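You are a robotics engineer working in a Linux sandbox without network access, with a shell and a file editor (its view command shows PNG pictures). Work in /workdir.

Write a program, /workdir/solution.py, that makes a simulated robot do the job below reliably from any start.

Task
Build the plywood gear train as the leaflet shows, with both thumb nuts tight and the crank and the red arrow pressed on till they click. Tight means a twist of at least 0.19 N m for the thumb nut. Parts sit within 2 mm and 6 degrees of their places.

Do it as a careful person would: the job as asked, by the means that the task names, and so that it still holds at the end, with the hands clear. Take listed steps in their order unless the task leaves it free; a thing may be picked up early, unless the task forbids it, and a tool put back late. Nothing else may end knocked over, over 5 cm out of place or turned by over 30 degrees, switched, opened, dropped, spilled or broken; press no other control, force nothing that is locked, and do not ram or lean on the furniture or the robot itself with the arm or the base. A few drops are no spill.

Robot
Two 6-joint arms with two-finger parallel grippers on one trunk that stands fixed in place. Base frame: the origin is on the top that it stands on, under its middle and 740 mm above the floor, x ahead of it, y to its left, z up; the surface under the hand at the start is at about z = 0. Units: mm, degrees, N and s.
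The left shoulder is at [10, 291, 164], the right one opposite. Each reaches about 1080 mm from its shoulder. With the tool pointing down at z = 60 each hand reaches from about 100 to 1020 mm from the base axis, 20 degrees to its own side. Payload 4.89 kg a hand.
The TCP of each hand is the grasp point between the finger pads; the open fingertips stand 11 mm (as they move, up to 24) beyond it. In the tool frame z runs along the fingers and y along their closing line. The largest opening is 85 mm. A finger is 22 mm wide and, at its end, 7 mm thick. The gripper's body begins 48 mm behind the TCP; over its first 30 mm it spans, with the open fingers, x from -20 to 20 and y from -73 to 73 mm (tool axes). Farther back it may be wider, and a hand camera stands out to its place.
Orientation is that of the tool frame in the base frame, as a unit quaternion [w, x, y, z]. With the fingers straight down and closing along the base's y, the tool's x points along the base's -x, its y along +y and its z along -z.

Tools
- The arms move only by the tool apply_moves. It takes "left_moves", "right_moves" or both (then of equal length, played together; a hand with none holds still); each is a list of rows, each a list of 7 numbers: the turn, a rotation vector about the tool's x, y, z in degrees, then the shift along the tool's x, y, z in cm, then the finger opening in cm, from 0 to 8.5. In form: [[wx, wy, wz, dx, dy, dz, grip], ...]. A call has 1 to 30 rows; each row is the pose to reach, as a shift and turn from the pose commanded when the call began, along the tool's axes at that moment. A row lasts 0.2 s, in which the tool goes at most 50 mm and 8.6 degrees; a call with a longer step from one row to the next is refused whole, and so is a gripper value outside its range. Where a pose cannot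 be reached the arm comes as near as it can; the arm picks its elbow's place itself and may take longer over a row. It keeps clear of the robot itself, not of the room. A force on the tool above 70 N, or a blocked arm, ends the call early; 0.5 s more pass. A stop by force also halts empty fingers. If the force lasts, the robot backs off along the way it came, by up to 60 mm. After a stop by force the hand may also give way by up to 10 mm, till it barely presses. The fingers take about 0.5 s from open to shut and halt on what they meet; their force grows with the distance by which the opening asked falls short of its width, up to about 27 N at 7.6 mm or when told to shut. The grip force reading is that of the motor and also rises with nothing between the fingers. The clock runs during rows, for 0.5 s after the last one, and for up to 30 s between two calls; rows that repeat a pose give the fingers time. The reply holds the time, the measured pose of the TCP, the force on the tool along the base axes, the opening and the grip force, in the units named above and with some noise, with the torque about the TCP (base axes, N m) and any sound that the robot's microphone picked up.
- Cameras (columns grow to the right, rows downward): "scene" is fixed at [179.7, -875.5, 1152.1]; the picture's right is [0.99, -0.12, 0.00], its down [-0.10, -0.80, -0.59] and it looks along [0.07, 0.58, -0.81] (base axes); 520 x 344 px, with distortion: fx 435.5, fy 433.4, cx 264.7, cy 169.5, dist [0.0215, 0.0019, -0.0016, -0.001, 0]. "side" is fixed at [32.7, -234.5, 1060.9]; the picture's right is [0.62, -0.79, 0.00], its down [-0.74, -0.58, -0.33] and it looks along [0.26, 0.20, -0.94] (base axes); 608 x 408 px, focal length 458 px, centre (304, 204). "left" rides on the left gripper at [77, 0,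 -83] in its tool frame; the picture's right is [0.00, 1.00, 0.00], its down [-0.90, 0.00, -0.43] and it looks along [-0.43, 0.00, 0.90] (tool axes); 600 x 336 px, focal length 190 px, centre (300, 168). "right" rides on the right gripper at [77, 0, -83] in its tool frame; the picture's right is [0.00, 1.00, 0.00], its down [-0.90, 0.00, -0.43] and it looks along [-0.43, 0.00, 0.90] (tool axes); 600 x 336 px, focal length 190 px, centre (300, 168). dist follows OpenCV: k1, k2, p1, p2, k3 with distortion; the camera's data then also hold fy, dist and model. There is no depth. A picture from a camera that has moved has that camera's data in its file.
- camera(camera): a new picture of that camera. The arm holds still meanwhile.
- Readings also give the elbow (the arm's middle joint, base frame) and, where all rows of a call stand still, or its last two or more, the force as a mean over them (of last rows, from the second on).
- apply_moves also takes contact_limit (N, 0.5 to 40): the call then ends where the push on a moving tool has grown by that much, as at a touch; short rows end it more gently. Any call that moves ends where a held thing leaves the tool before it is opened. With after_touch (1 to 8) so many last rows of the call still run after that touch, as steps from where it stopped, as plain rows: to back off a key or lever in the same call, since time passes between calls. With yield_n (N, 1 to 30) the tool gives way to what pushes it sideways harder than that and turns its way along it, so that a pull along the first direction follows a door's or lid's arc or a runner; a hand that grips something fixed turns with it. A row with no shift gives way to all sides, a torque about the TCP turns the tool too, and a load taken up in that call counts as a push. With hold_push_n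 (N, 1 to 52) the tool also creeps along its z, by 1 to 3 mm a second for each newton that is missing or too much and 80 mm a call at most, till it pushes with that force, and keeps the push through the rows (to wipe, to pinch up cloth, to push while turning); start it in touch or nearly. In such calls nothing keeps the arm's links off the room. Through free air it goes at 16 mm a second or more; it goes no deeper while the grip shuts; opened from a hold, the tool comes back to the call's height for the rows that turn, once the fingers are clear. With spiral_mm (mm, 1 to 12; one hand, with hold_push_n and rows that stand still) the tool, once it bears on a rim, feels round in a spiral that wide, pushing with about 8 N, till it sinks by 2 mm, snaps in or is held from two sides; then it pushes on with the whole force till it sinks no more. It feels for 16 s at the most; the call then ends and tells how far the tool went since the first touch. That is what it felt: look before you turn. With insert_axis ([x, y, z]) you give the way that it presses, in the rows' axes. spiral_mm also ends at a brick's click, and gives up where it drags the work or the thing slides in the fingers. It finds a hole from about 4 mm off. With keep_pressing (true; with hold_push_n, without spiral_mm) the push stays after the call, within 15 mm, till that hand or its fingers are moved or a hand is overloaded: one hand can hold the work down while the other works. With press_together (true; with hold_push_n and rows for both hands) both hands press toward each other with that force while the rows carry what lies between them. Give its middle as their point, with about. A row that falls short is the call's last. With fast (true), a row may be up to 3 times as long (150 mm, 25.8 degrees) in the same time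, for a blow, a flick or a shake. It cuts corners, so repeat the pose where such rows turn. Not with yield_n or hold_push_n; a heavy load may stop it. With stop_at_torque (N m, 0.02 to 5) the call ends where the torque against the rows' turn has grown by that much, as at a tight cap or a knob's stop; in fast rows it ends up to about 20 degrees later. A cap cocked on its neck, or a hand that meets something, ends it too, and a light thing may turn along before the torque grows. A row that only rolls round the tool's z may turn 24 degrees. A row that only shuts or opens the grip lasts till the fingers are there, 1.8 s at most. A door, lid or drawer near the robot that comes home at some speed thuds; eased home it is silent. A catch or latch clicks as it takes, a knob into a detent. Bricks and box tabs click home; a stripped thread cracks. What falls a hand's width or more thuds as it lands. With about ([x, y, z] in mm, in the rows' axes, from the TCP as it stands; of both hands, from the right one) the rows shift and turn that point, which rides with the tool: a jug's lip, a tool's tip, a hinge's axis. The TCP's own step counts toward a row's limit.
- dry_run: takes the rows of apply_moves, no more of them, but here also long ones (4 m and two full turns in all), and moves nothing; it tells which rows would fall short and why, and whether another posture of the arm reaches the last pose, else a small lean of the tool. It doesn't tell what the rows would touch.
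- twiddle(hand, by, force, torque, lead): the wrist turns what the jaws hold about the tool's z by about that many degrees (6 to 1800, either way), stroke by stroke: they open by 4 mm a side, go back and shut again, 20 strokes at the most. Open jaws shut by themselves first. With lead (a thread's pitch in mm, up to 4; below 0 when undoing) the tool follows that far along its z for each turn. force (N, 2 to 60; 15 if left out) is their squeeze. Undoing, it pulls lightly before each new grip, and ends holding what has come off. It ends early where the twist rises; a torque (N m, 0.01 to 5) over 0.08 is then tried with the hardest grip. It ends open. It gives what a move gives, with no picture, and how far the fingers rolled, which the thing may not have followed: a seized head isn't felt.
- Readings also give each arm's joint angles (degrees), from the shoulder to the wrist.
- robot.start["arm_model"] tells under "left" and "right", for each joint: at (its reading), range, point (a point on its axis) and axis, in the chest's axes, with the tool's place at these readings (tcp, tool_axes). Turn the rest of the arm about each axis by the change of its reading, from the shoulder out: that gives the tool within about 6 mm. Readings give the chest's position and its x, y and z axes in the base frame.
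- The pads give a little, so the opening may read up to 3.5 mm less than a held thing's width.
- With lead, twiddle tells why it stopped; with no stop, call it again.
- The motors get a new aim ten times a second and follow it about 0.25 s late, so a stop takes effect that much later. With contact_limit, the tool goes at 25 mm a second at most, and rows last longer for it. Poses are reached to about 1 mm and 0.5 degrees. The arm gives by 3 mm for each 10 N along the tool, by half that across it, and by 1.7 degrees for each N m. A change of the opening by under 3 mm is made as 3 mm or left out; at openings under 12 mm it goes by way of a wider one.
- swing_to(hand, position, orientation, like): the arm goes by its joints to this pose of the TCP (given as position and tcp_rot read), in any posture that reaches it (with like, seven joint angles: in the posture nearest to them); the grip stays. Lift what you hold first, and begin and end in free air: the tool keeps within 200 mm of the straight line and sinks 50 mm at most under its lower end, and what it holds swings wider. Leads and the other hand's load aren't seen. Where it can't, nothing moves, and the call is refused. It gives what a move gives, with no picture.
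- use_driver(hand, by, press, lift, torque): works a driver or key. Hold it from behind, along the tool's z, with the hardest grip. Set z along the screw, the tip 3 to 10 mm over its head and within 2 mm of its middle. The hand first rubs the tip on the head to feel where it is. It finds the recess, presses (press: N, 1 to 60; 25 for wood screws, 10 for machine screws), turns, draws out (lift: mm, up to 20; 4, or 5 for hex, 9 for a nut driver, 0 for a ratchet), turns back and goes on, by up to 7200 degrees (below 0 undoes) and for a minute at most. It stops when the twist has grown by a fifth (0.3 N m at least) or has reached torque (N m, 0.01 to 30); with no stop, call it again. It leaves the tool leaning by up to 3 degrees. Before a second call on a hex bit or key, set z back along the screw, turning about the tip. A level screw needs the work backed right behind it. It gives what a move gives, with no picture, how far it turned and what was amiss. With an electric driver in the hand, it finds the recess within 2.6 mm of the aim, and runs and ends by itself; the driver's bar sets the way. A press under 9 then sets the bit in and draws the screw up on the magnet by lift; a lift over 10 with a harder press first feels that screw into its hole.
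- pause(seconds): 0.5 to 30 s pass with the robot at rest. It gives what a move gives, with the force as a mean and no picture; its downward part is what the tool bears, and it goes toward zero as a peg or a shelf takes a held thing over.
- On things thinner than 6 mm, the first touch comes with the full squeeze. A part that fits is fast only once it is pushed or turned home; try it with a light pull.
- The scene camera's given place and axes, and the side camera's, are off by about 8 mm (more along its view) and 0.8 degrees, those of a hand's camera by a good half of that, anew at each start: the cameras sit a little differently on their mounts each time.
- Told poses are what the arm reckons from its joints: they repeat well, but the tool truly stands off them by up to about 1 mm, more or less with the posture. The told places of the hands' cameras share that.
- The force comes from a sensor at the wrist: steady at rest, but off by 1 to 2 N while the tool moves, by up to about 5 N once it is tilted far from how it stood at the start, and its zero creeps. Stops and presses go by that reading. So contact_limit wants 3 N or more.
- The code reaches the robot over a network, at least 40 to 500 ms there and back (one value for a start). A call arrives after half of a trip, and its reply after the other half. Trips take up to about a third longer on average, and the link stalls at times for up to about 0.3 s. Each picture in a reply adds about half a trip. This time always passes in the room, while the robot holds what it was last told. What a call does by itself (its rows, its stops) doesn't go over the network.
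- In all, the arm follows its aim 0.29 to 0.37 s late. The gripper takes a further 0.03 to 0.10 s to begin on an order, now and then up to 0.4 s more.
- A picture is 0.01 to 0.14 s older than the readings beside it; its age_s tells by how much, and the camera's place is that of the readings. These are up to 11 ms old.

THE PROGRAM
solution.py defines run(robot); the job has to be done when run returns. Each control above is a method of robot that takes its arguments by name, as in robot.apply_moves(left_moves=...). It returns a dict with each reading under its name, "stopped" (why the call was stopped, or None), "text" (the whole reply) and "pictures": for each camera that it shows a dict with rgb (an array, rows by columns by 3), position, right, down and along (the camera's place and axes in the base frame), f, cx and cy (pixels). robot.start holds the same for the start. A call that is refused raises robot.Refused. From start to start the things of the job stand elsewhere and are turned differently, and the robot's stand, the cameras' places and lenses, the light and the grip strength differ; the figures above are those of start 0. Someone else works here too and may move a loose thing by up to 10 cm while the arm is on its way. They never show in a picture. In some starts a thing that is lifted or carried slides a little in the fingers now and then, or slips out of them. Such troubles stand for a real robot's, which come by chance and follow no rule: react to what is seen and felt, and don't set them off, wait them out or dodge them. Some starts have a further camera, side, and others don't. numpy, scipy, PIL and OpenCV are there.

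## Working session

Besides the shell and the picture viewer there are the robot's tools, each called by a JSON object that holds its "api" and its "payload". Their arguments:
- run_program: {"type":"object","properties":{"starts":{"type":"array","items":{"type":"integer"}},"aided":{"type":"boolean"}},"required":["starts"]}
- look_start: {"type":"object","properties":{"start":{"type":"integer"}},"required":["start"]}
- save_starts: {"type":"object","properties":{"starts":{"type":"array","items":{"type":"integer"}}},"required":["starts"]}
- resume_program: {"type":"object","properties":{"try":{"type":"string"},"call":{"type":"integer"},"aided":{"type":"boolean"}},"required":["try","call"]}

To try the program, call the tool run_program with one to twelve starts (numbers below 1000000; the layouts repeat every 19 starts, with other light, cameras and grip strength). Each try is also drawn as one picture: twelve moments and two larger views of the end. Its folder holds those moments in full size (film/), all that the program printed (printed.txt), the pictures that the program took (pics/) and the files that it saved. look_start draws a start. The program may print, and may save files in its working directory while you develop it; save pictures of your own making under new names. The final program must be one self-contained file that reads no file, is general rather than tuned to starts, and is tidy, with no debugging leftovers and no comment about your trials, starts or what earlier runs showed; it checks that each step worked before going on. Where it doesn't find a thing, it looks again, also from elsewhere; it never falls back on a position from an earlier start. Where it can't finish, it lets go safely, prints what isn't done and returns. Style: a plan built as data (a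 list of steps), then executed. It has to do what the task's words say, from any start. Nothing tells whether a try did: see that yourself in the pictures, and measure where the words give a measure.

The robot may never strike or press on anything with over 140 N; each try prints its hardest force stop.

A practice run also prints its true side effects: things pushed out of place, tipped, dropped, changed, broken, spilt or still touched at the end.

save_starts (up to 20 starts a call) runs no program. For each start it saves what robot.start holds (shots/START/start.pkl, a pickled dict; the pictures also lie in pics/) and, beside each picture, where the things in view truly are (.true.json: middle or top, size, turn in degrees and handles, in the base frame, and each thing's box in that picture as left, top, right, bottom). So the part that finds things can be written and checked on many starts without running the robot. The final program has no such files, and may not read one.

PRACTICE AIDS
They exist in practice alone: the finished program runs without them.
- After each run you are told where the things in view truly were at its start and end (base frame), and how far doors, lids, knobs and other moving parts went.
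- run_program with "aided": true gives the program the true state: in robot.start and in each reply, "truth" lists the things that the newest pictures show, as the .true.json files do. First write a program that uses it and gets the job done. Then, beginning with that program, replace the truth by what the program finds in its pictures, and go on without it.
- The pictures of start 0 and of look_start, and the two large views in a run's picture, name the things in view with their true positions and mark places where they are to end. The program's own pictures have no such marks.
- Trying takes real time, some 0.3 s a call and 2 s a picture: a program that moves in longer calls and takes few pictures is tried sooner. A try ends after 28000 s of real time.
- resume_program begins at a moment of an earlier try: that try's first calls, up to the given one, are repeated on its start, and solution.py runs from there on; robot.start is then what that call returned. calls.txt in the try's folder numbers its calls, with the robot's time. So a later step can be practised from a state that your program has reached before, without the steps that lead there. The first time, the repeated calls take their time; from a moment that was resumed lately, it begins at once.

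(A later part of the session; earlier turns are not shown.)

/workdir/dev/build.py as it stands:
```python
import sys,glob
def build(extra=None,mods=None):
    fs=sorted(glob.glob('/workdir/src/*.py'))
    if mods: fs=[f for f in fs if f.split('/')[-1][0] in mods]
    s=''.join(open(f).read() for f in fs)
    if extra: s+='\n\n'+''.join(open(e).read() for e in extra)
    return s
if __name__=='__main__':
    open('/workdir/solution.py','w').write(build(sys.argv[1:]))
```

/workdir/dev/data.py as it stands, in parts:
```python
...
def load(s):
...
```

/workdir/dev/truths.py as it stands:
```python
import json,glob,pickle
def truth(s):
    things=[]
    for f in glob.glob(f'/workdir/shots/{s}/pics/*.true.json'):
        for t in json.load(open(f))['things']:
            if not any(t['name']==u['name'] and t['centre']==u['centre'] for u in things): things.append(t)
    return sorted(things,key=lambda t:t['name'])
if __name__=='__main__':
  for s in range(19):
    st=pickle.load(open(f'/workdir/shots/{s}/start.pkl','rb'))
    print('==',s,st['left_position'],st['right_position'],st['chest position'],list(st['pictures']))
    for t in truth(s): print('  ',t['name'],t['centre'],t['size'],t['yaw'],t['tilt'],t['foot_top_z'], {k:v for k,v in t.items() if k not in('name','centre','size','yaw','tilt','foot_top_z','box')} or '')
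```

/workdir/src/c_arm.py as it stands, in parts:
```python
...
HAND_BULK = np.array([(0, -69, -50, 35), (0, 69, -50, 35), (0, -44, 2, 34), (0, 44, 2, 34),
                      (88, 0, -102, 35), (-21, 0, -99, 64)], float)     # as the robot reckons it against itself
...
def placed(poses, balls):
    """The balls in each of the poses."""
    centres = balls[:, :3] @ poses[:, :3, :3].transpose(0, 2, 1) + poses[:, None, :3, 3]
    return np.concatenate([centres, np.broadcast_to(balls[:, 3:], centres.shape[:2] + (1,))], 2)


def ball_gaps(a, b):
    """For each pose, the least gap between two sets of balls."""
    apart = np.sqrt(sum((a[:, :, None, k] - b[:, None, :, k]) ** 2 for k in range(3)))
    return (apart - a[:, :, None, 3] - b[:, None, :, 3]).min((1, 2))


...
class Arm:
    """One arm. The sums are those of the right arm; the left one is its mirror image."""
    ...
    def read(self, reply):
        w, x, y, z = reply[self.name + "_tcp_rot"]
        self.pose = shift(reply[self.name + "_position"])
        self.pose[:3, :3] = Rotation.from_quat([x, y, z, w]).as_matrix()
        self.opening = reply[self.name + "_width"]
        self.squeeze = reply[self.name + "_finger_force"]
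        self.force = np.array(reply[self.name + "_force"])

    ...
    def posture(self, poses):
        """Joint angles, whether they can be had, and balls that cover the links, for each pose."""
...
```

```bash
cd /workdir && cat dev/u7.py; cat dev/k3.py | head -60; ls dev; cat dev/spy.py; cat dev/mk.py; ls runs | tail -30
```

```text
exec(open('/workdir/dev/rv.py').read())
import base64,zlib
R=Run('019_start83'); b=R.bench(443); step=PLAN[11]; part=b.loose(ARROW)[0]; arm=b.arms[1]
m=b.choose_move(part,b.seat(step)); C=[(part.pose@m.grasp,38,22)]
for a in b.arms: a.pose=a.home.copy()
b.daring=35
for p in b.picks(arm,part,True):
    T=part.pose@p.grasps; print(p.width,p.opening,len(T))
    if p.opening-p.width==8: C+=[(t,p.opening,p.width) for t in T]
P=np.array([c[0] for c in C]); J,pos,L=arm.posture(P); g=ball_gaps(placed(P,HAND_BULK),L[:,:15])
print(len(C),np.percentile(g,[0,25,50,75,90,100]).round(),np.percentile(J[:,2],[0,25,50,75,100]).round(),np.percentile(lean_of(P),[0,25,50,75,100]).round())
rng=np.random.default_rng(0); idx=[0]+[i for i in rng.permutation(len(C)) if g[i]>-12][:420]
C=[C[i] for i in idx]; print(len(C))
open('/workdir/solution.py','w').write(build()+'''
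import pickle,base64,zlib
C=pickle.loads(zlib.decompress(base64.b64decode(%r)))
def run(robot):
    b=Builder(robot); arm=b.arms[1]; out=[]
    b.glide(arm,shift(0,0,max(0,300-arm.pose[2,3]))@arm.pose,44); b.go(arm,arm.home)
    for T,op,w in C:
        P=np.array([backed(T,160),backed(T,90),T])
        way=b.route(arm,P[0])
        if way is None: continue
        rows=list(way[np.linspace(0,len(way)-1,20).round().astype(int)[1:]])+[P[1],T]
        rows=[[*map(float,turn_of(s)),*map(float,s[:3,3]/10),op/10] for s in inverse(arm.aim)@np.array(rows)]
        try: t=robot.dry_run(right_moves=rows)['text']
        except robot.Refused as e: t='REF '+str(e)
        out.append((T,op,w,t.split('\\ntruth')[0]))
    pickle.dump(out,open('dry.pkl','wb'))
    print(out[0][1:])
'''%base64.b64encode(zlib.compress(pickle.dumps(C))))
exec(open('/workdir/dev/data.py').read())
import re,collections
np.set_printoptions(precision=1,suppress=True,linewidth=200)
st=pickle.load(open('/workdir/shots/0/start.pkl','rb')); a=Arm('right',st)
D=[d for r in glob.glob('/workdir/runs/023*/dry.pkl') for d in pickle.load(open(r,'rb'))]
B=[];OK=[];C=collections.Counter()
for kind,P,op,t in D:
    m=re.search(r'short: row ([\d, ]+) \(row (\d+): (.*?); short by ([\d.]+) mm and ([\d.]+)',t); last=19+len(P)-1
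    C[kind,(int(m.group(2))==last,m.group(3)) if m else t[:30]]+=1
    if m and int(m.group(2))==last and float(m.group(5))<1 and 'body' in m.group(3): B.append((kind,shift(unit(P[-2,:3,3]-P[-1,:3,3])*float(m.group(4)))@P[-1],op))
    if t.startswith('every'): OK.append((kind,P[-1],op))
if __name__=='__main__':
    print(C)
    for kind in('foot','lean'):
      for op in(14,26,38,55,85):
        P=np.array([b[1] for b in B if b[0]==kind and b[2]==op])
        if not len(P): continue
        J,pos,L=a.posture(P); H=placed(P,HAND_BULK); G=np.linalg.norm(H[:,:,None,:3]-L[:,None,:15,:3],axis=3)-H[:,:,None,3]-L[:,None,:15,3]
        g=G.min((1,2)); print(kind,op,len(P),np.percentile(g,[0,10,50,90,100]),collections.Counter(G.min(2).argmin(1).tolist()))
        if kind=='lean':
            for p,j,gg,GG,w,s in zip(P,J,g,G,ball_gaps(L[:,26:],L[:,:13]),solid_gaps(L[:,15:],MAST)): print('   ',p[:3,3],p[:3,2]*10,j,'%.0f'%gg,np.unravel_index(GG.argmin(),GG.shape)[0],'%.0f %.0f'%(w,s))
build.py
c1.py
c2.py
c3.py
c4.py
c5.py
c6.py
c7.py
c8.py
c9.py
colours.pkl
crops.py
d1.py
data.py
e1.py
e2.py
e3.py
e30.py
e4.py
ed.py
ex_base.py
f1.py
fake.py
g1.py
k1.py
k2.py
k3.py
k4.py
leaf.py
log.sh
m1.py
m2.py
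m3.py
m4.py
mk.py
mounts.pkl
n1.py
p1.py
poses.pkl
q1.py
q10.py
q2.py
q3.py
q4.py
q5.py
q6.py
q7.py
q8.py
q9.py
r1.py
rv.py
s1.py
s2.py
s3.py
s4.py
shape0.py
spy.py
t1.py
t2.py
t3.py
t4.py
t5.py
truths.py
u1.py
u2.py
u3.py
u4.py
u5.py
u6.py
u7.py
u8.py
up.py
x_drop.py
x_dry.py
x_torque.py
# ---- development harness: logs calls, views and beliefs; can resume at a step
import sys,pickle,time,traceback,base64,zlib
np.set_printoptions(precision=2,suppress=True,linewidth=200)
RESUME=None; LIMIT=3200; AFTER=None
#RESUME#
class Spy:
    def __init__(s,robot):
        s.robot=robot; s.start=robot.start; s.Refused=robot.Refused; s.n=0; s.truth=[]; s.views=[]; s.states={}; s.clock=0; s.last=robot.start
    def __getattr__(s,name):
        def f(**k):
            s.n+=1
            if s.clock>LIMIT: raise RuntimeError('too long')
            try: r=getattr(s.robot,name)(**k)
            except s.Refused as e: print('  #%d %s REFUSED %s'%(s.n,name,e)); raise
            if r.get('truth') is not None and name=='camera': s.truth=r['truth']
            if 'clock' in r and name!='camera': s.clock=r['clock']
            h='left' if 'left_moves' in k or k.get('hand')=='left' else 'right'
            o={a:b for a,b in k.items() if not a.endswith('_moves')}
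            extra=' | '.join(l for l in r.get('text','').split('\n') if l and not l.split(':')[0].replace('left_','').replace('right_','') in('clock','position','tcp_rot','force','wrist_torque','width','finger_force','joint angles','elbow','chest position','chest axes','truth','mean force','head pan, tilt') and 'joints allow' not in l)
            if name not in('camera','pause'):
                if h+'_position' in r: print('  #%d %.0fs %s %s%s %s p%s %s w%.1f %s'%(s.n,s.clock,name.replace('apply_moves',''),h[0],len(k.get(h+'_moves',[])),' '.join('%s=%s'%(a[:7],np.round(b,2) if not isinstance(b,str) else b) for a,b in o.items()),np.array(r[h+'_position']),'F%s T%s'%(np.array(r[h+'_force']),np.array(r[h+'_wrist_torque'])) if extra else '',r[h+'_width'],extra[:520]))
                else: print('  #%d %s %s'%(s.n,name,extra[:200]))
            elif 'sound' in extra: print('  #%d %s'%(s.n,extra[:200]))
            return r
        return f
ALLKINDS={k.name:k for k in(BASE,LEAFLET,GEAR_BOARD,BRIDGE_BOARD,*KIT)}
NAMES={'base':'gear train base','gear board':'gear parts board','bridge board':'bridge parts board','leaflet':'gear train leaflet'}
def vs_truth(spy,kind,pose):
    T=[t for t in spy.truth if t['name']==NAMES.get(kind.name,kind.name)]
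    c=apply(pose,kind.middle); txt='%s c%s yaw %.1f tilt %.1f'%(kind.name,c,yaw_of(pose),tilt_of(pose))
    if T:
        t=min(T,key=lambda t:norm(c-t['centre'])); txt+=' ~err%s yaw %.0f tilt %.0f'%(np.round(c-t['centre'],1),t['yaw'],t['tilt'])
    return txt
def state_of(b):
    return dict(things=[(t.kind.name,t.pose.copy()) for t in b.things],fitted={PLAN.index(s):b.things.index(t) for s,t in b.fitted.items() if t in b.things},left=b.left,
        arms=[dict(mount=a.mount.copy(),cast=a.cast,home=a.home.copy(),pose=a.pose.copy(),opening=a.opening,grip=a.grip,hold=a.hold.copy(),origin=a.origin,span=a.span,load=b.things.index(a.load) if a.load in b.things else None) for a in b.arms])
def restore(b,st):
    b.things=[Thing(ALLKINDS[n],np.array(p)) for n,p in st['things']]; b.base=b.things[0] if b.things else None; b.left=st['left']; b.walls=room_walls(b.left,b.things[1])
    b.fitted={PLAN[i]:b.things[j] for i,j in st['fitted'].items()}
    for a,d in zip(b.arms,st['arms']):
        a.mount,a.cast,a.home,a.grip,a.hold=d['mount'],d['cast'],d['home'],d['grip'],d['hold']; a.origin=d.get('origin'); a.span=d.get('span',0); a.load=None if d['load'] is None else b.things[d['load']]
def wrap_method(cls,name,before=None,after=None):
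    old=getattr(cls,name)
    def new(self,*a,**k):
        ctx=before(self,*a,**k) if before else None
        if ctx=='skip': return
        try: r=old(self,*a,**k)
        except Trouble as e:
            if name in('attempt','survey'): print('TROUBLE #%d %s'%(self.robot.n,e))
            raise
        if after: after(self,r,ctx,*a,**k)
        return r
    setattr(cls,name,new)
def hook():
    def pic(b,v,_,arm):
        v.n=b.robot.n; b.robot.views.append(dict(n=v.n,cam=arm.name,tool=v.tool,state=state_of(b),truth=b.robot.truth,tag=[f.name for f in traceback.extract_stack() if f.name not in('new','pic','picture','<module>','run')][-4:],f=v.f,centre=v.centre))
    wrap_method(Bench,'picture',after=pic)
    def pre_survey(b):
        if RESUME: restore(b,RESUME['state']); return 'skip'
    def surveyed(b,r,_):
        print('wall',b.left,[(a.name,(inverse(CAMERA_MOUNT)@a.mount)[:3,3],turn_of(inverse(CAMERA_MOUNT)@a.mount)) for a in b.arms])
        b.robot.truth=[t for v in b.robot.views for t in v['truth']]
        for t in b.things: print(' found',vs_truth(b.robot,t.kind,t.pose))
    wrap_method(Bench,'survey',pre_survey,surveyed)
    def pre_step(b,step):
        i=PLAN.index(step)
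        if RESUME and i<RESUME['step']: return 'skip'
        if STOP is not None and i>=STOP: return 'skip'
        print('=== step',i,step,'call',b.robot.n,'clock',b.robot.clock); b.robot.states.setdefault(i,dict(step=i,call=b.robot.n,state=state_of(b))); sys.stdout.flush()
    def post_step(b,r,_,step):
        t=b.fitted[step]; l=inverse(b.base.pose)@t.pose
        print(' done',r,'local',apply(l,t.kind.middle)-t.kind.middle-(step.x,0,step.z),'spin %.1f'%wrap(yaw_of(l),t.kind.period or 1),vs_truth(b.robot,t.kind,t.pose))
    wrap_method(Builder,'carry_out',pre_step,lambda b,r,c,step:(post_step(b,r,c,step),globals().get('after_step',lambda *a:0)(b,step))); wrap_method(Builder,'attempt')
    wrap_method(Bench,'walk_round',after=lambda b,r,_,arm,t,*a:len(r)!=1 and print(' round',len(r),vs_truth(b.robot,t.kind,t.pose)))
    wrap_method(Bench,'spot',after=lambda b,r,_,t,*a:print(' spot',b.robot.n,'%.2f'%r,vs_truth(b.robot,t.kind,t.pose)))
    wrap_method(Planner,'choose_move',after=lambda b,r,_,t,*a:print(' move',r.arm.name,'direct' if r.direct else 'interim','lean %.0f/%.0f worth %.2f width %.0f open %.0f daring %d'%(lean_of(t.pose@r.grasp),lean_of(r.goal@r.grasp),r.worth,r.width,r.opening,b.daring),'goal',r.goal[:3,3],'tilt %.0f'%tilt_of(r.goal)))
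    def seen(b,r,old,view):
        arm=view.arm; c=arm.load.kind.middle; print(' load',b.robot.n,'sup',np.round(r,2),'d',np.round(apply(arm.hold,c)-apply(old,c),1),np.round(turn_of(arm.hold@inverse(old)),1),vs_truth(b.robot,arm.load.kind,arm.load.pose))
    wrap_method(Handler,'see_load',lambda b,v:[v.arm.hold.copy()],lambda b,r,o,v:seen(b,r,o[0],v))
    wrap_method(Bench,'refit_base',lambda b,*a:[b.base.pose.copy()],lambda b,r,o,*a:print(' base sup %.2f'%r,'d',(b.base.pose-o[0])[:2,3],'%.2f'%wrap(yaw_of(b.base.pose)-yaw_of(o[0])),vs_truth(b.robot,BASE,b.base.pose).split('~')[-1]))
    wrap_method(Rig,'feel',after=lambda b,r,_,arm,goal,*a,**k:print('   felt',r,'miss',np.round((arm.pose-goal)[:3,3],1),'h %.1f'%b.height(arm.load.kind,arm.pose@arm.hold) if arm.load else ''))
    wrap_method(Builder,'find_on_pin',after=lambda b,r,_,step,t,v:print(' onpin',b.robot.n,r if r is None else '%.1f'%r,vs_truth(b.robot,t.kind,t.pose)))
    wrap_method(Builder,'read_shaft',after=lambda b,r,_,t:print(' shaft',b.robot.n,vs_truth(b.robot,t.kind,t.pose)))
    wrap_method(Bench,'take_stock',after=lambda b,r,_,v:b.fitted and print(' stock',[(t.kind.name,t.middle.round().tolist()) for t in b.things if t not in b.fitted.values()]))
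    global fit
    old_fit=fit
    def fit(*a,**k):
        r=old_fit(*a,**k); who=sys._getframe(1); name=who.f_code.co_name
        if name=='<genexpr>': name=who.f_back.f_code.co_name
        if name in('seize','walk_round','find_on_pin','read_square'): SUP.setdefault(name,[]).append(round(r[1],2))
        return r
    def sups(name): return lambda *a:print('   sups',name,SUP.pop(name,''),SUP.pop('read_square',''))
    wrap_method(Bench,'walk_round',after=lambda b,r,*a:len(r)>1 and sups('walk_round')()); wrap_method(Builder,'find_on_pin',after=sups('find_on_pin')); wrap_method(Handler,'seize',after=sups('seize')); wrap_method(Builder,'point',after=lambda b,r,_,step:print(' point',b.robot.n,r,vs_truth(b.robot,step.kind,b.fitted[step].pose),'base yaw %.1f'%yaw_of(b.base.pose)))
    wrap_method(Builder,'read_shaft',after=sups(''))
SUP={}
STOP=None
#STOP#
_run=run
def run(robot):
    out=sys.stdout; sys.stdout=open('log.txt','w'); spy=Spy(robot); hook(); t0=time.process_time()
    if RESUME: spy.n=RESUME['call']
    import signal
    def late(*a): raise RuntimeError('too much processor time')
    try: signal.signal(signal.SIGVTALRM,late); signal.setitimer(signal.ITIMER_VIRTUAL,1200)
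    except Exception as e: print('no timer',e)
    try: _run(spy)
    except Exception as e: traceback.print_exc(file=sys.stdout); print('EXC',repr(e),file=out)
    finally:
        print('END clock',spy.clock,'cpu %.0f'%(time.process_time()-t0),'MB',__import__('resource').getrusage(0).ru_maxrss//1000); sys.stdout.flush()
        pickle.dump(dict(views=spy.views,states=spy.states),open('spy.pkl','wb'))
        lines=[l.strip() for l in open('log.txt')]
        print([l[4:12] for l in lines if l.startswith('=== step')][-1:],[l[8:70] for l in lines if l.startswith('TROUBLE')][:9],[l[:60] for l in lines if l.startswith(('END','Stopped','The gear'))],file=out)
# mk.py [run_dir step] [stop=N] [extra.py]: builds a dev solution with the spy
import sys,pickle,base64,zlib
sys.path.insert(0,'/workdir/dev')
from build import build
a=sys.argv[1:]; spy=open('/workdir/dev/spy.py').read(); extra=''
for x in list(a):
    if x.startswith('stop='): spy=spy.replace('#STOP#','STOP='+x[5:]); a.remove(x)
    if x.endswith('.py'): extra+=open(x).read(); a.remove(x)
if a:
    st=pickle.load(open('/workdir/runs/%s/spy.pkl'%a[0],'rb'))['states'][int(a[1])]
    spy=spy.replace('#RESUME#','RESUME=pickle.loads(zlib.decompress(base64.b64decode(%r)))'%base64.b64encode(zlib.compress(pickle.dumps(st))))
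    print('resume',a[0],'call',st['call'])
open('/workdir/solution.py','w').write(build()+'\n'+extra+'\n'+spy)
017_start63
017_start64
017_start66
017_start70
017_start72
017_start74
018_start57
018_start61
018_start62
018_start63
018_start64
018_start67
018_start69
018_start73
018_start75
019_start76
019_start81
019_start83
019_start85
019_start88
019_start89
019_start90
019_start91
019_start93
020_start83
021_start83
022_start83
022_start85
023_start83
023_start85
```

```bash
cd /workdir && export OMP_NUM_THREADS=1 OPENBLAS_NUM_THREADS=1 && ls runs/020_start83 runs/021_start83 runs/022_start83 runs/023_start83; python - <<'E'
import pickle,re,collections,numpy as np,glob
np.set_printoptions(precision=2,suppress=True,linewidth=200)
for r in sorted(glob.glob('/workdir/runs/02[0-2]*/dry.pkl')):
    D=pickle.load(open(r,'rb'))
    print(r,len(D))
    C=collections.Counter(re.sub(r'[\d.]+','N',d[-1])[:260] for d in D)
    for k,v in C.most_common(6): print('  ',v,k)
E
sh dev/log.sh 019 'step 11' 230 2>/dev/null | awk '/start83/,/start85/' | head -70; cat dev/log.sh
```

```text
runs/020_start83:
calls.txt
dry.pkl
film
film.png
pics
printed.txt
solution.py

runs/021_start83:
calls.txt
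film
film.png
log.txt
pics
printed.txt
solution.py

runs/022_start83:
pics
printed.txt
solution.py

runs/023_start83:
calls.txt
dry.pkl
film
film.png
pics
printed.txt
solution.py
/workdir/runs/020_start83/dry.pkl 24
   10 every row is in reach
   4 right hand would fall short: row N (row N: the arm would meet the robot's body; short by N mm and N degrees; no clear posture reaches the last pose from here)
   4 right hand would fall short: row N (row N: the arm would meet the robot's body; short by N mm and N degrees; no clear posture reaches the last pose from here; it does with the tool turned by [N, N, -N] degrees about the base axes)
   3 right hand would fall short: row N (row N: the arm would meet the robot's body; short by N mm and N degrees; no clear posture reaches the last pose from here; it does with the tool turned by [-N, N, -N] degrees about the base axes)
   3 right hand would fall short: row N (row N: the arm would meet the robot's body; short by N mm and N degrees; another posture of the arm reaches the last pose)
#!/bin/sh
# log.sh run [from-pattern] : the log without plain moves
sed -n "/${2:-^wall\|^===}/,\$p" /workdir/runs/$1/log.txt | grep -v '^  #.* w[0-9.]* $' | grep -v '^  File\|^    [a-z~^]\|^ *[~^]*$' | sed 's/; the commanded pose now lies on the row.s line, as far along as the tool got//; s/the force on the tool changed by as much as was asked/TOUCH/; s/; the commanded pose is now the measured one//' | cut -c1-${3:-420}
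```

```bash
cd /workdir && export OMP_NUM_THREADS=1 OPENBLAS_NUM_THREADS=1 && sh dev/log.sh 019_start83 'step 11' 260 | head -70; python - <<'E'
exec(open('/workdir/dev/data.py').read())
np.set_printoptions(precision=2,suppress=True,linewidth=200)
D=pickle.load(open('/workdir/runs/020_start83/dry.pkl','rb'))
st=pickle.load(open('/workdir/shots/0/start.pkl','rb')); a=Arm('right',st)
for d in D:
    T=d[0]; J,pos,L=a.posture(T[None]); g=ball_gaps(placed(T[None],HAND_BULK),L[:,:15])
    print(T[:3,3],T[:3,2],T[:3,0],d[1:3],'gap %.0f'%g[0],J[0].round(),d[-1][:30],d[-1][30:140].split('body')[-1][:30])
E
```

```text
=== step 11 the arrow pressed on the output gear call 431 clock 1122.6
 base sup 0.63 d [-0.15 -0.39] -0.11 err[-0.5 -0.8 -0. ] yaw -85 tilt 0
 shaft 440 output gear c[294.   -62.42  65.52] yaw -84.8 tilt 0.2 ~err[-1.  -0.4  0.5] yaw -85 tilt 0
   sups   [0.34, 0.19, 0.15, 0.15, 0.21, 0.2, 0.18, 0.14, 0.19]
 spot 443 0.89 arrow c[ 148.37 -347.61    6.  ] yaw -161.3 tilt 0.0 ~err[-0.6  0.4 -0. ] yaw -161 tilt 0
 move right interim lean 40/40 worth 0.24 width 22 open 38 daring 3 goal [ 432.22 -337.22    0.  ] tilt 0
  #449 1156s  r29 contact=6.0 p[ 164.7 -343.8   59.1] F[-0.8  0.8 -0.5] T[-0.06  0.01  0.08] w38.5 right hand out of reach, approached as far as the arm can: row 20 (row 20: the arm would meet the robot's body; short by 4.0 mm and 0.0 degrees)
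   felt False miss [ 7.8  9.  30.5] 
TROUBLE #451 the fingers did not close on the arrow as they should
the arrow pressed on the output gear: the fingers did not close on the arrow as they should
 base sup 0.62 d [0.73 0.72] -0.01 err[ 0.3 -0.  -0. ] yaw -85 tilt 0
 shaft 463 output gear c[294.72 -61.7   65.52] yaw -84.9 tilt 0.2 ~err[-0.3  0.3  0.5] yaw -85 tilt 0
   sups   [0.33, 0.21, 0.18, 0.17, 0.19, 0.21, 0.19, 0.17, 0.18]
 spot 466 0.86 arrow c[ 148.59 -347.56    6.  ] yaw -161.5 tilt 0.0 ~err[-0.4  0.4 -0. ] yaw -161 tilt 0
 spot 475 0.86 arrow c[ 148.5  -347.49    6.  ] yaw -161.3 tilt 0.0 ~err[-0.5  0.5 -0. ] yaw -161 tilt 0
 round 4 arrow c[ 148.5  -347.49    6.  ] yaw -161.3 tilt 0.0 ~err[-0.5  0.5 -0. ] yaw -161 tilt 0
   sups walk_round [0.63] 
 move right interim lean 40/40 worth 0.10 width 22 open 38 daring 0 goal [ 430.47 -339.5     0.  ] tilt 0
  #481 1221s  r29 contact=6.0 p[ 162.7 -350.6   53.3] F[-0.3  0.9  0. ] T[-0.06  0.06  0.08] w38.5 right hand out of reach, approached as far as the arm can: row 23 (row 23: the arm would meet the robot's body; short by 6.0 mm and 0.0 degrees)
   felt False miss [ 7.1  5.1 23.6] 
TROUBLE #483 the fingers did not close on the arrow as they should
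the arrow pressed on the output gear: the fingers did not close on the arrow as they should
 base sup 0.59 d [ 0.12 -0.07] 0.01 err[ 0.4 -0.1 -0. ] yaw -85 tilt 0
 shaft 495 output gear c[294.85 -61.77  65.52] yaw -84.8 tilt 0.2 ~err[-0.1  0.2  0.5] yaw -85 tilt 0
   sups   [0.38, 0.23, 0.18, 0.18, 0.24, 0.23, 0.19, 0.17, 0.21]
 spot 498 0.83 arrow c[ 148.44 -347.66    6.  ] yaw -161.7 tilt 0.0 ~err[-0.6  0.3 -0. ] yaw -161 tilt 0
 spot 507 0.84 arrow c[ 148.47 -347.54    6.  ] yaw -161.5 tilt 0.0 ~err[-0.5  0.5 -0. ] yaw -161 tilt 0
 round 4 arrow c[ 148.47 -347.54    6.  ] yaw -161.5 tilt 0.0 ~err[-0.5  0.5 -0. ] yaw -161 tilt 0
   sups walk_round [0.62] 
 move right interim lean 40/40 worth 0.24 width 22 open 38 daring 12 goal [ 432.22 -337.22    0.  ] tilt 0
  #512 1279s  r29 contact=6.0 p[ 164.2 -343.8   60.2] F[-0.5  1.2  0.1] T[-0.07  0.02  0.1 ] w38.5 right hand out of reach, approached as far as the arm can: row 20 (row 20: the arm would meet the robot's body; short by 5.0 mm and 0.0 degrees)
   felt False miss [ 7.5  8.8 31.6] 
TROUBLE #514 the fingers did not close on the arrow as they should
the arrow pressed on the output gear: the fingers did not close on the arrow as they should
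 base sup 0.65 d [-0.71 -0.6 ] -0.01 err[-0.3 -0.7 -0. ] yaw -85 tilt 0
 shaft 524 output gear c[294.14 -62.37  65.52] yaw -84.9 tilt 0.2 ~err[-0.9 -0.4  0.5] yaw -85 tilt 0
   sups   [0.34, 0.2, 0.17, 0.19, 0.22, 0.22, 0.18, 0.18, 0.22]
 spot 527 0.85 arrow c[ 148.41 -347.56    6.  ] yaw -161.5 tilt 0.0 ~err[-0.6  0.4 -0. ] yaw -161 tilt 0
 spot 536 0.87 arrow c[ 148.53 -347.51    6.  ] yaw -161.4 tilt 0.0 ~err[-0.5  0.5 -0. ] yaw -161 tilt 0
 round 4 arrow c[ 148.53 -347.51    6.  ] yaw -161.4 tilt 0.0 ~err[-0.5  0.5 -0. ] yaw -161 tilt 0
   sups walk_round [0.64] 
TROUBLE #536 neither hand can take the arrow where it lies
the arrow pressed on the output gear: neither hand can take the arrow where it lies
 base sup 0.61 d [0.22 0.15] -0.06 err[-0.1 -0.6 -0. ] yaw -85 tilt 0
 shaft 546 output gear c[294.29 -62.22  65.52] yaw -84.8 tilt 0.2 ~err[-0.7 -0.2  0.5] yaw -85 tilt 0
   sups   [0.36, 0.21, 0.17, 0.18, 0.2, 0.22, 0.19, 0.17, 0.2]
 spot 549 0.89 arrow c[ 148.54 -347.43    6.  ] yaw -161.4 tilt 0.0 ~err[-0.5  0.6 -0. ] yaw -161 tilt 0
 spot 558 0.89 arrow c[ 148.51 -347.48    6.  ] yaw -161.3 tilt 0.0 ~err[-0.5  0.5 -0. ] yaw -161 tilt 0
 round 4 arrow c[ 148.51 -347.48    6.  ] yaw -161.3 tilt 0.0 ~err[-0.5  0.5 -0. ] yaw -161 tilt 0
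   sups walk_round [0.65] 
TROUBLE #558 neither hand can take the arrow where it lies
the arrow pressed on the output gear: neither hand can take the arrow where it lies
 base sup 0.65 d [ 0.08 -0.08] 0.01 err[-0.  -0.6 -0. ] yaw -85 tilt 0
 shaft 568 output gear c[294.38 -62.31  65.52] yaw -84.8 tilt 0.2 ~err[-0.6 -0.3  0.5] yaw -85 tilt 0
   sups   [0.31, 0.2, 0.16, 0.17, 0.21, 0.18, 0.19, 0.16, 0.21]
 spot 571 0.87 arrow c[ 148.58 -347.47    6.  ] yaw -161.4 tilt 0.0 ~err[-0.4  0.5 -0. ] yaw -161 tilt 0
 spot 580 0.88 arrow c[ 148.55 -347.53    6.  ] yaw -161.4 tilt 0.0 ~err[-0.4  0.5 -0. ] yaw -161 tilt 0
 round 4 arrow c[ 148.55 -347.53    6.  ] yaw -161.4 tilt 0.0 ~err[-0.4  0.5 -0. ] yaw -161 tilt 0
   sups walk_round [0.65] 
TROUBLE #580 neither hand can take the arrow where it lies
the arrow pressed on the output gear: neither hand can take the arrow where it lies
 base sup 0.65 d [-0.38 -0.1 ] 0.07 err[-0.4 -0.7 -0. ] yaw -85 tilt 0
 shaft 590 output gear c[294.09 -62.4   65.52] yaw -84.7 tilt 0.2 ~err[-0.9 -0.4  0.5] yaw -85 tilt 0
   sups   [0.33, 0.16, 0.15, 0.14, 0.21, 0.19, 0.16, 0.15, 0.17]
 spot 593 0.89 arrow c[ 148.61 -347.54    6.  ] yaw -161.4 tilt 0.0 ~err[-0.4  0.5 -0. ] yaw -161 tilt 0
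 spot 602 0.89 arrow c[ 148.54 -347.57    6.  ] yaw -161.4 tilt 0.0 ~err[-0.5  0.4 -0. ] yaw -161 tilt 0
 round 4 arrow c[ 148.54 -347.57    6.  ] yaw -161.4 tilt 0.0 ~err[-0.5  0.4 -0. ] yaw -161 tilt 0
   sups walk_round [0.65] 
TROUBLE #602 neither hand can take the arrow where it lies
the arrow pressed on the output gear: neither hand can take the arrow where it lies
[ 156.35 -355.16   29.73] [-0.53 -0.36 -0.77] [ 0.64  0.43 -0.64] (38, 22) gap 12 [  4. -12. 153. 105. 108. 157.] every row is in reach 
[ 156.82 -349.38   29.27] [-0.34 -0.69 -0.64] [-0.28 -0.58  0.77] (30, 22) gap -6 [ 26.  -1. 150. 106. 118. -26.] right hand would fall short: r ; short by 32.0 mm and 0.0 deg
[ 154.27 -354.58   28.58] [-0.28 -0.58 -0.77] [ 0.34  0.69 -0.64] (30, 22) gap -11 [ 21. -13. 156. 111. 116. 144.] right hand would fall short: r ; short by 52.0 mm and 0.0 deg
[ 154.35 -355.78   27.43] [-0.42 -0.48 -0.77] [-0.5  -0.58  0.64] (30, 22) gap -1 [ 13. -12. 155. 108. 112. -29.] right hand would fall short: r ; short by 25.0 mm and 0.0 deg
[ 157.13 -352.59   27.8 ] [-0.42 -0.48 -0.77] [ 0.5   0.58 -0.64] (30, 22) gap 3 [ 13. -12. 154. 108. 112. 151.] right hand would fall short: r ; short by 14.0 mm and 0.0 deg
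[ 154.27 -354.58   28.58] [-0.28 -0.58 -0.77] [-0.34 -0.69  0.64] (30, 22) gap -11 [ 21. -13. 156. 111. 116. -36.] right hand would fall short: r ; short by 52.0 mm and 0.0 deg
[ 156.28 -350.49   29.33] [-0.28 -0.58 -0.77] [-0.34 -0.69  0.64] (30, 22) gap -7 [ 22. -13. 155. 111. 116. -35.] right hand would fall short: r ; short by 44.0 mm and 0.0 deg
[ 157.98 -351.62   29.33] [-0.42 -0.48 -0.77] [-0.5  -0.58  0.64] (30, 22) gap 4 [ 13. -12. 154. 108. 112. -29.] every row is in reach 
[ 155.55 -355.69   28.58] [-0.53 -0.36 -0.77] [-0.64 -0.43  0.64] (30, 22) gap 1 [  4. -12. 154. 105. 109. -24.] every row is in reach 
[ 157.98 -351.62   29.33] [-0.42 -0.48 -0.77] [ 0.5   0.58 -0.64] (30, 22) gap 4 [ 13. -12. 154. 108. 112. 151.] every row is in reach 
[ 157.56 -352.11   28.56] [-0.42 -0.48 -0.77] [-0.5  -0.58  0.64] (30, 22) gap 4 [ 13. -12. 154. 108. 112. -29.] right hand would fall short: r ; short by 13.0 mm and 0.0 deg
[ 155.47 -352.13   26.7 ] [-0.34 -0.69 -0.64] [-0.28 -0.58  0.77] (30, 22) gap -9 [ 26.  -1. 151. 106. 118. -27.] right hand would fall short: r ; short by 39.0 mm and 0.0 deg
[ 158.29 -351.27   28.63] [-0.5  -0.58 -0.64] [-0.42 -0.48  0.77] (30, 22) gap 5 [ 17.  -1. 149. 103. 114. -22.] every row is in reach 
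[ 156.35 -355.16   29.73] [-0.53 -0.36 -0.77] [ 0.64  0.43 -0.64] (38, 22) gap 12 [  4. -12. 153. 105. 108. 157.] every row is in reach 
[ 155.99 -351.07   28.56] [-0.28 -0.58 -0.77] [ 0.34  0.69 -0.64] (30, 22) gap -8 [ 21. -13. 155. 111. 116. 145.] right hand would fall short: r ; short by 46.0 mm and 0.0 deg
[ 159.3  -350.12   29.91] [-0.5  -0.58 -0.64] [-0.42 -0.48  0.77] (30, 22) gap 6 [ 17.  -1. 149. 103. 114. -22.] every row is in reach 
[ 157.13 -352.59   27.8 ] [-0.42 -0.48 -0.77] [-0.5  -0.58  0.64] (30, 22) gap 3 [ 13. -12. 154. 108. 112. -29.] right hand would fall short: r ; short by 14.0 mm and 0.0 deg
[ 156.28 -350.49   29.33] [-0.28 -0.58 -0.77] [ 0.34  0.69 -0.64] (30, 22) gap -7 [ 22. -13. 155. 111. 116. 145.] right hand would fall short: r ; short by 44.0 mm and 0.0 deg
[ 154.35 -355.78   27.43] [-0.42 -0.48 -0.77] [ 0.5   0.58 -0.64] (30, 22) gap -1 [ 13. -12. 155. 108. 112. 151.] right hand would fall short: r ; short by 25.0 mm and 0.0 deg
[ 157.16 -348.69   29.91] [-0.34 -0.69 -0.64] [-0.28 -0.58  0.77] (30, 22) gap -5 [ 26.  -2. 150. 105. 118. -26.] right hand would fall short: r ; short by 31.0 mm and 0.0 deg
[ 157.56 -352.11   28.56] [-0.42 -0.48 -0.77] [ 0.5   0.58 -0.64] (30, 22) gap 4 [ 13. -12. 154. 108. 112. 151.] every row is in reach 
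[ 157.53 -352.13   27.66] [-0.5  -0.58 -0.64] [-0.42 -0.48  0.77] (30, 22) gap 3 [ 17.  -1. 149. 103. 114. -22.] every row is in reach 
[ 155.99 -351.07   28.56] [-0.28 -0.58 -0.77] [-0.34 -0.69  0.64] (30, 22) gap -8 [ 21. -13. 155. 111. 116. -35.] right hand would fall short: r ; short by 46.0 mm and 0.0 deg
[ 158.79 -350.69   29.27] [-0.5  -0.58 -0.64] [-0.42 -0.48  0.77] (30, 22) gap 5 [ 17.  -1. 149. 103. 114. -22.] every row is in reach 
```

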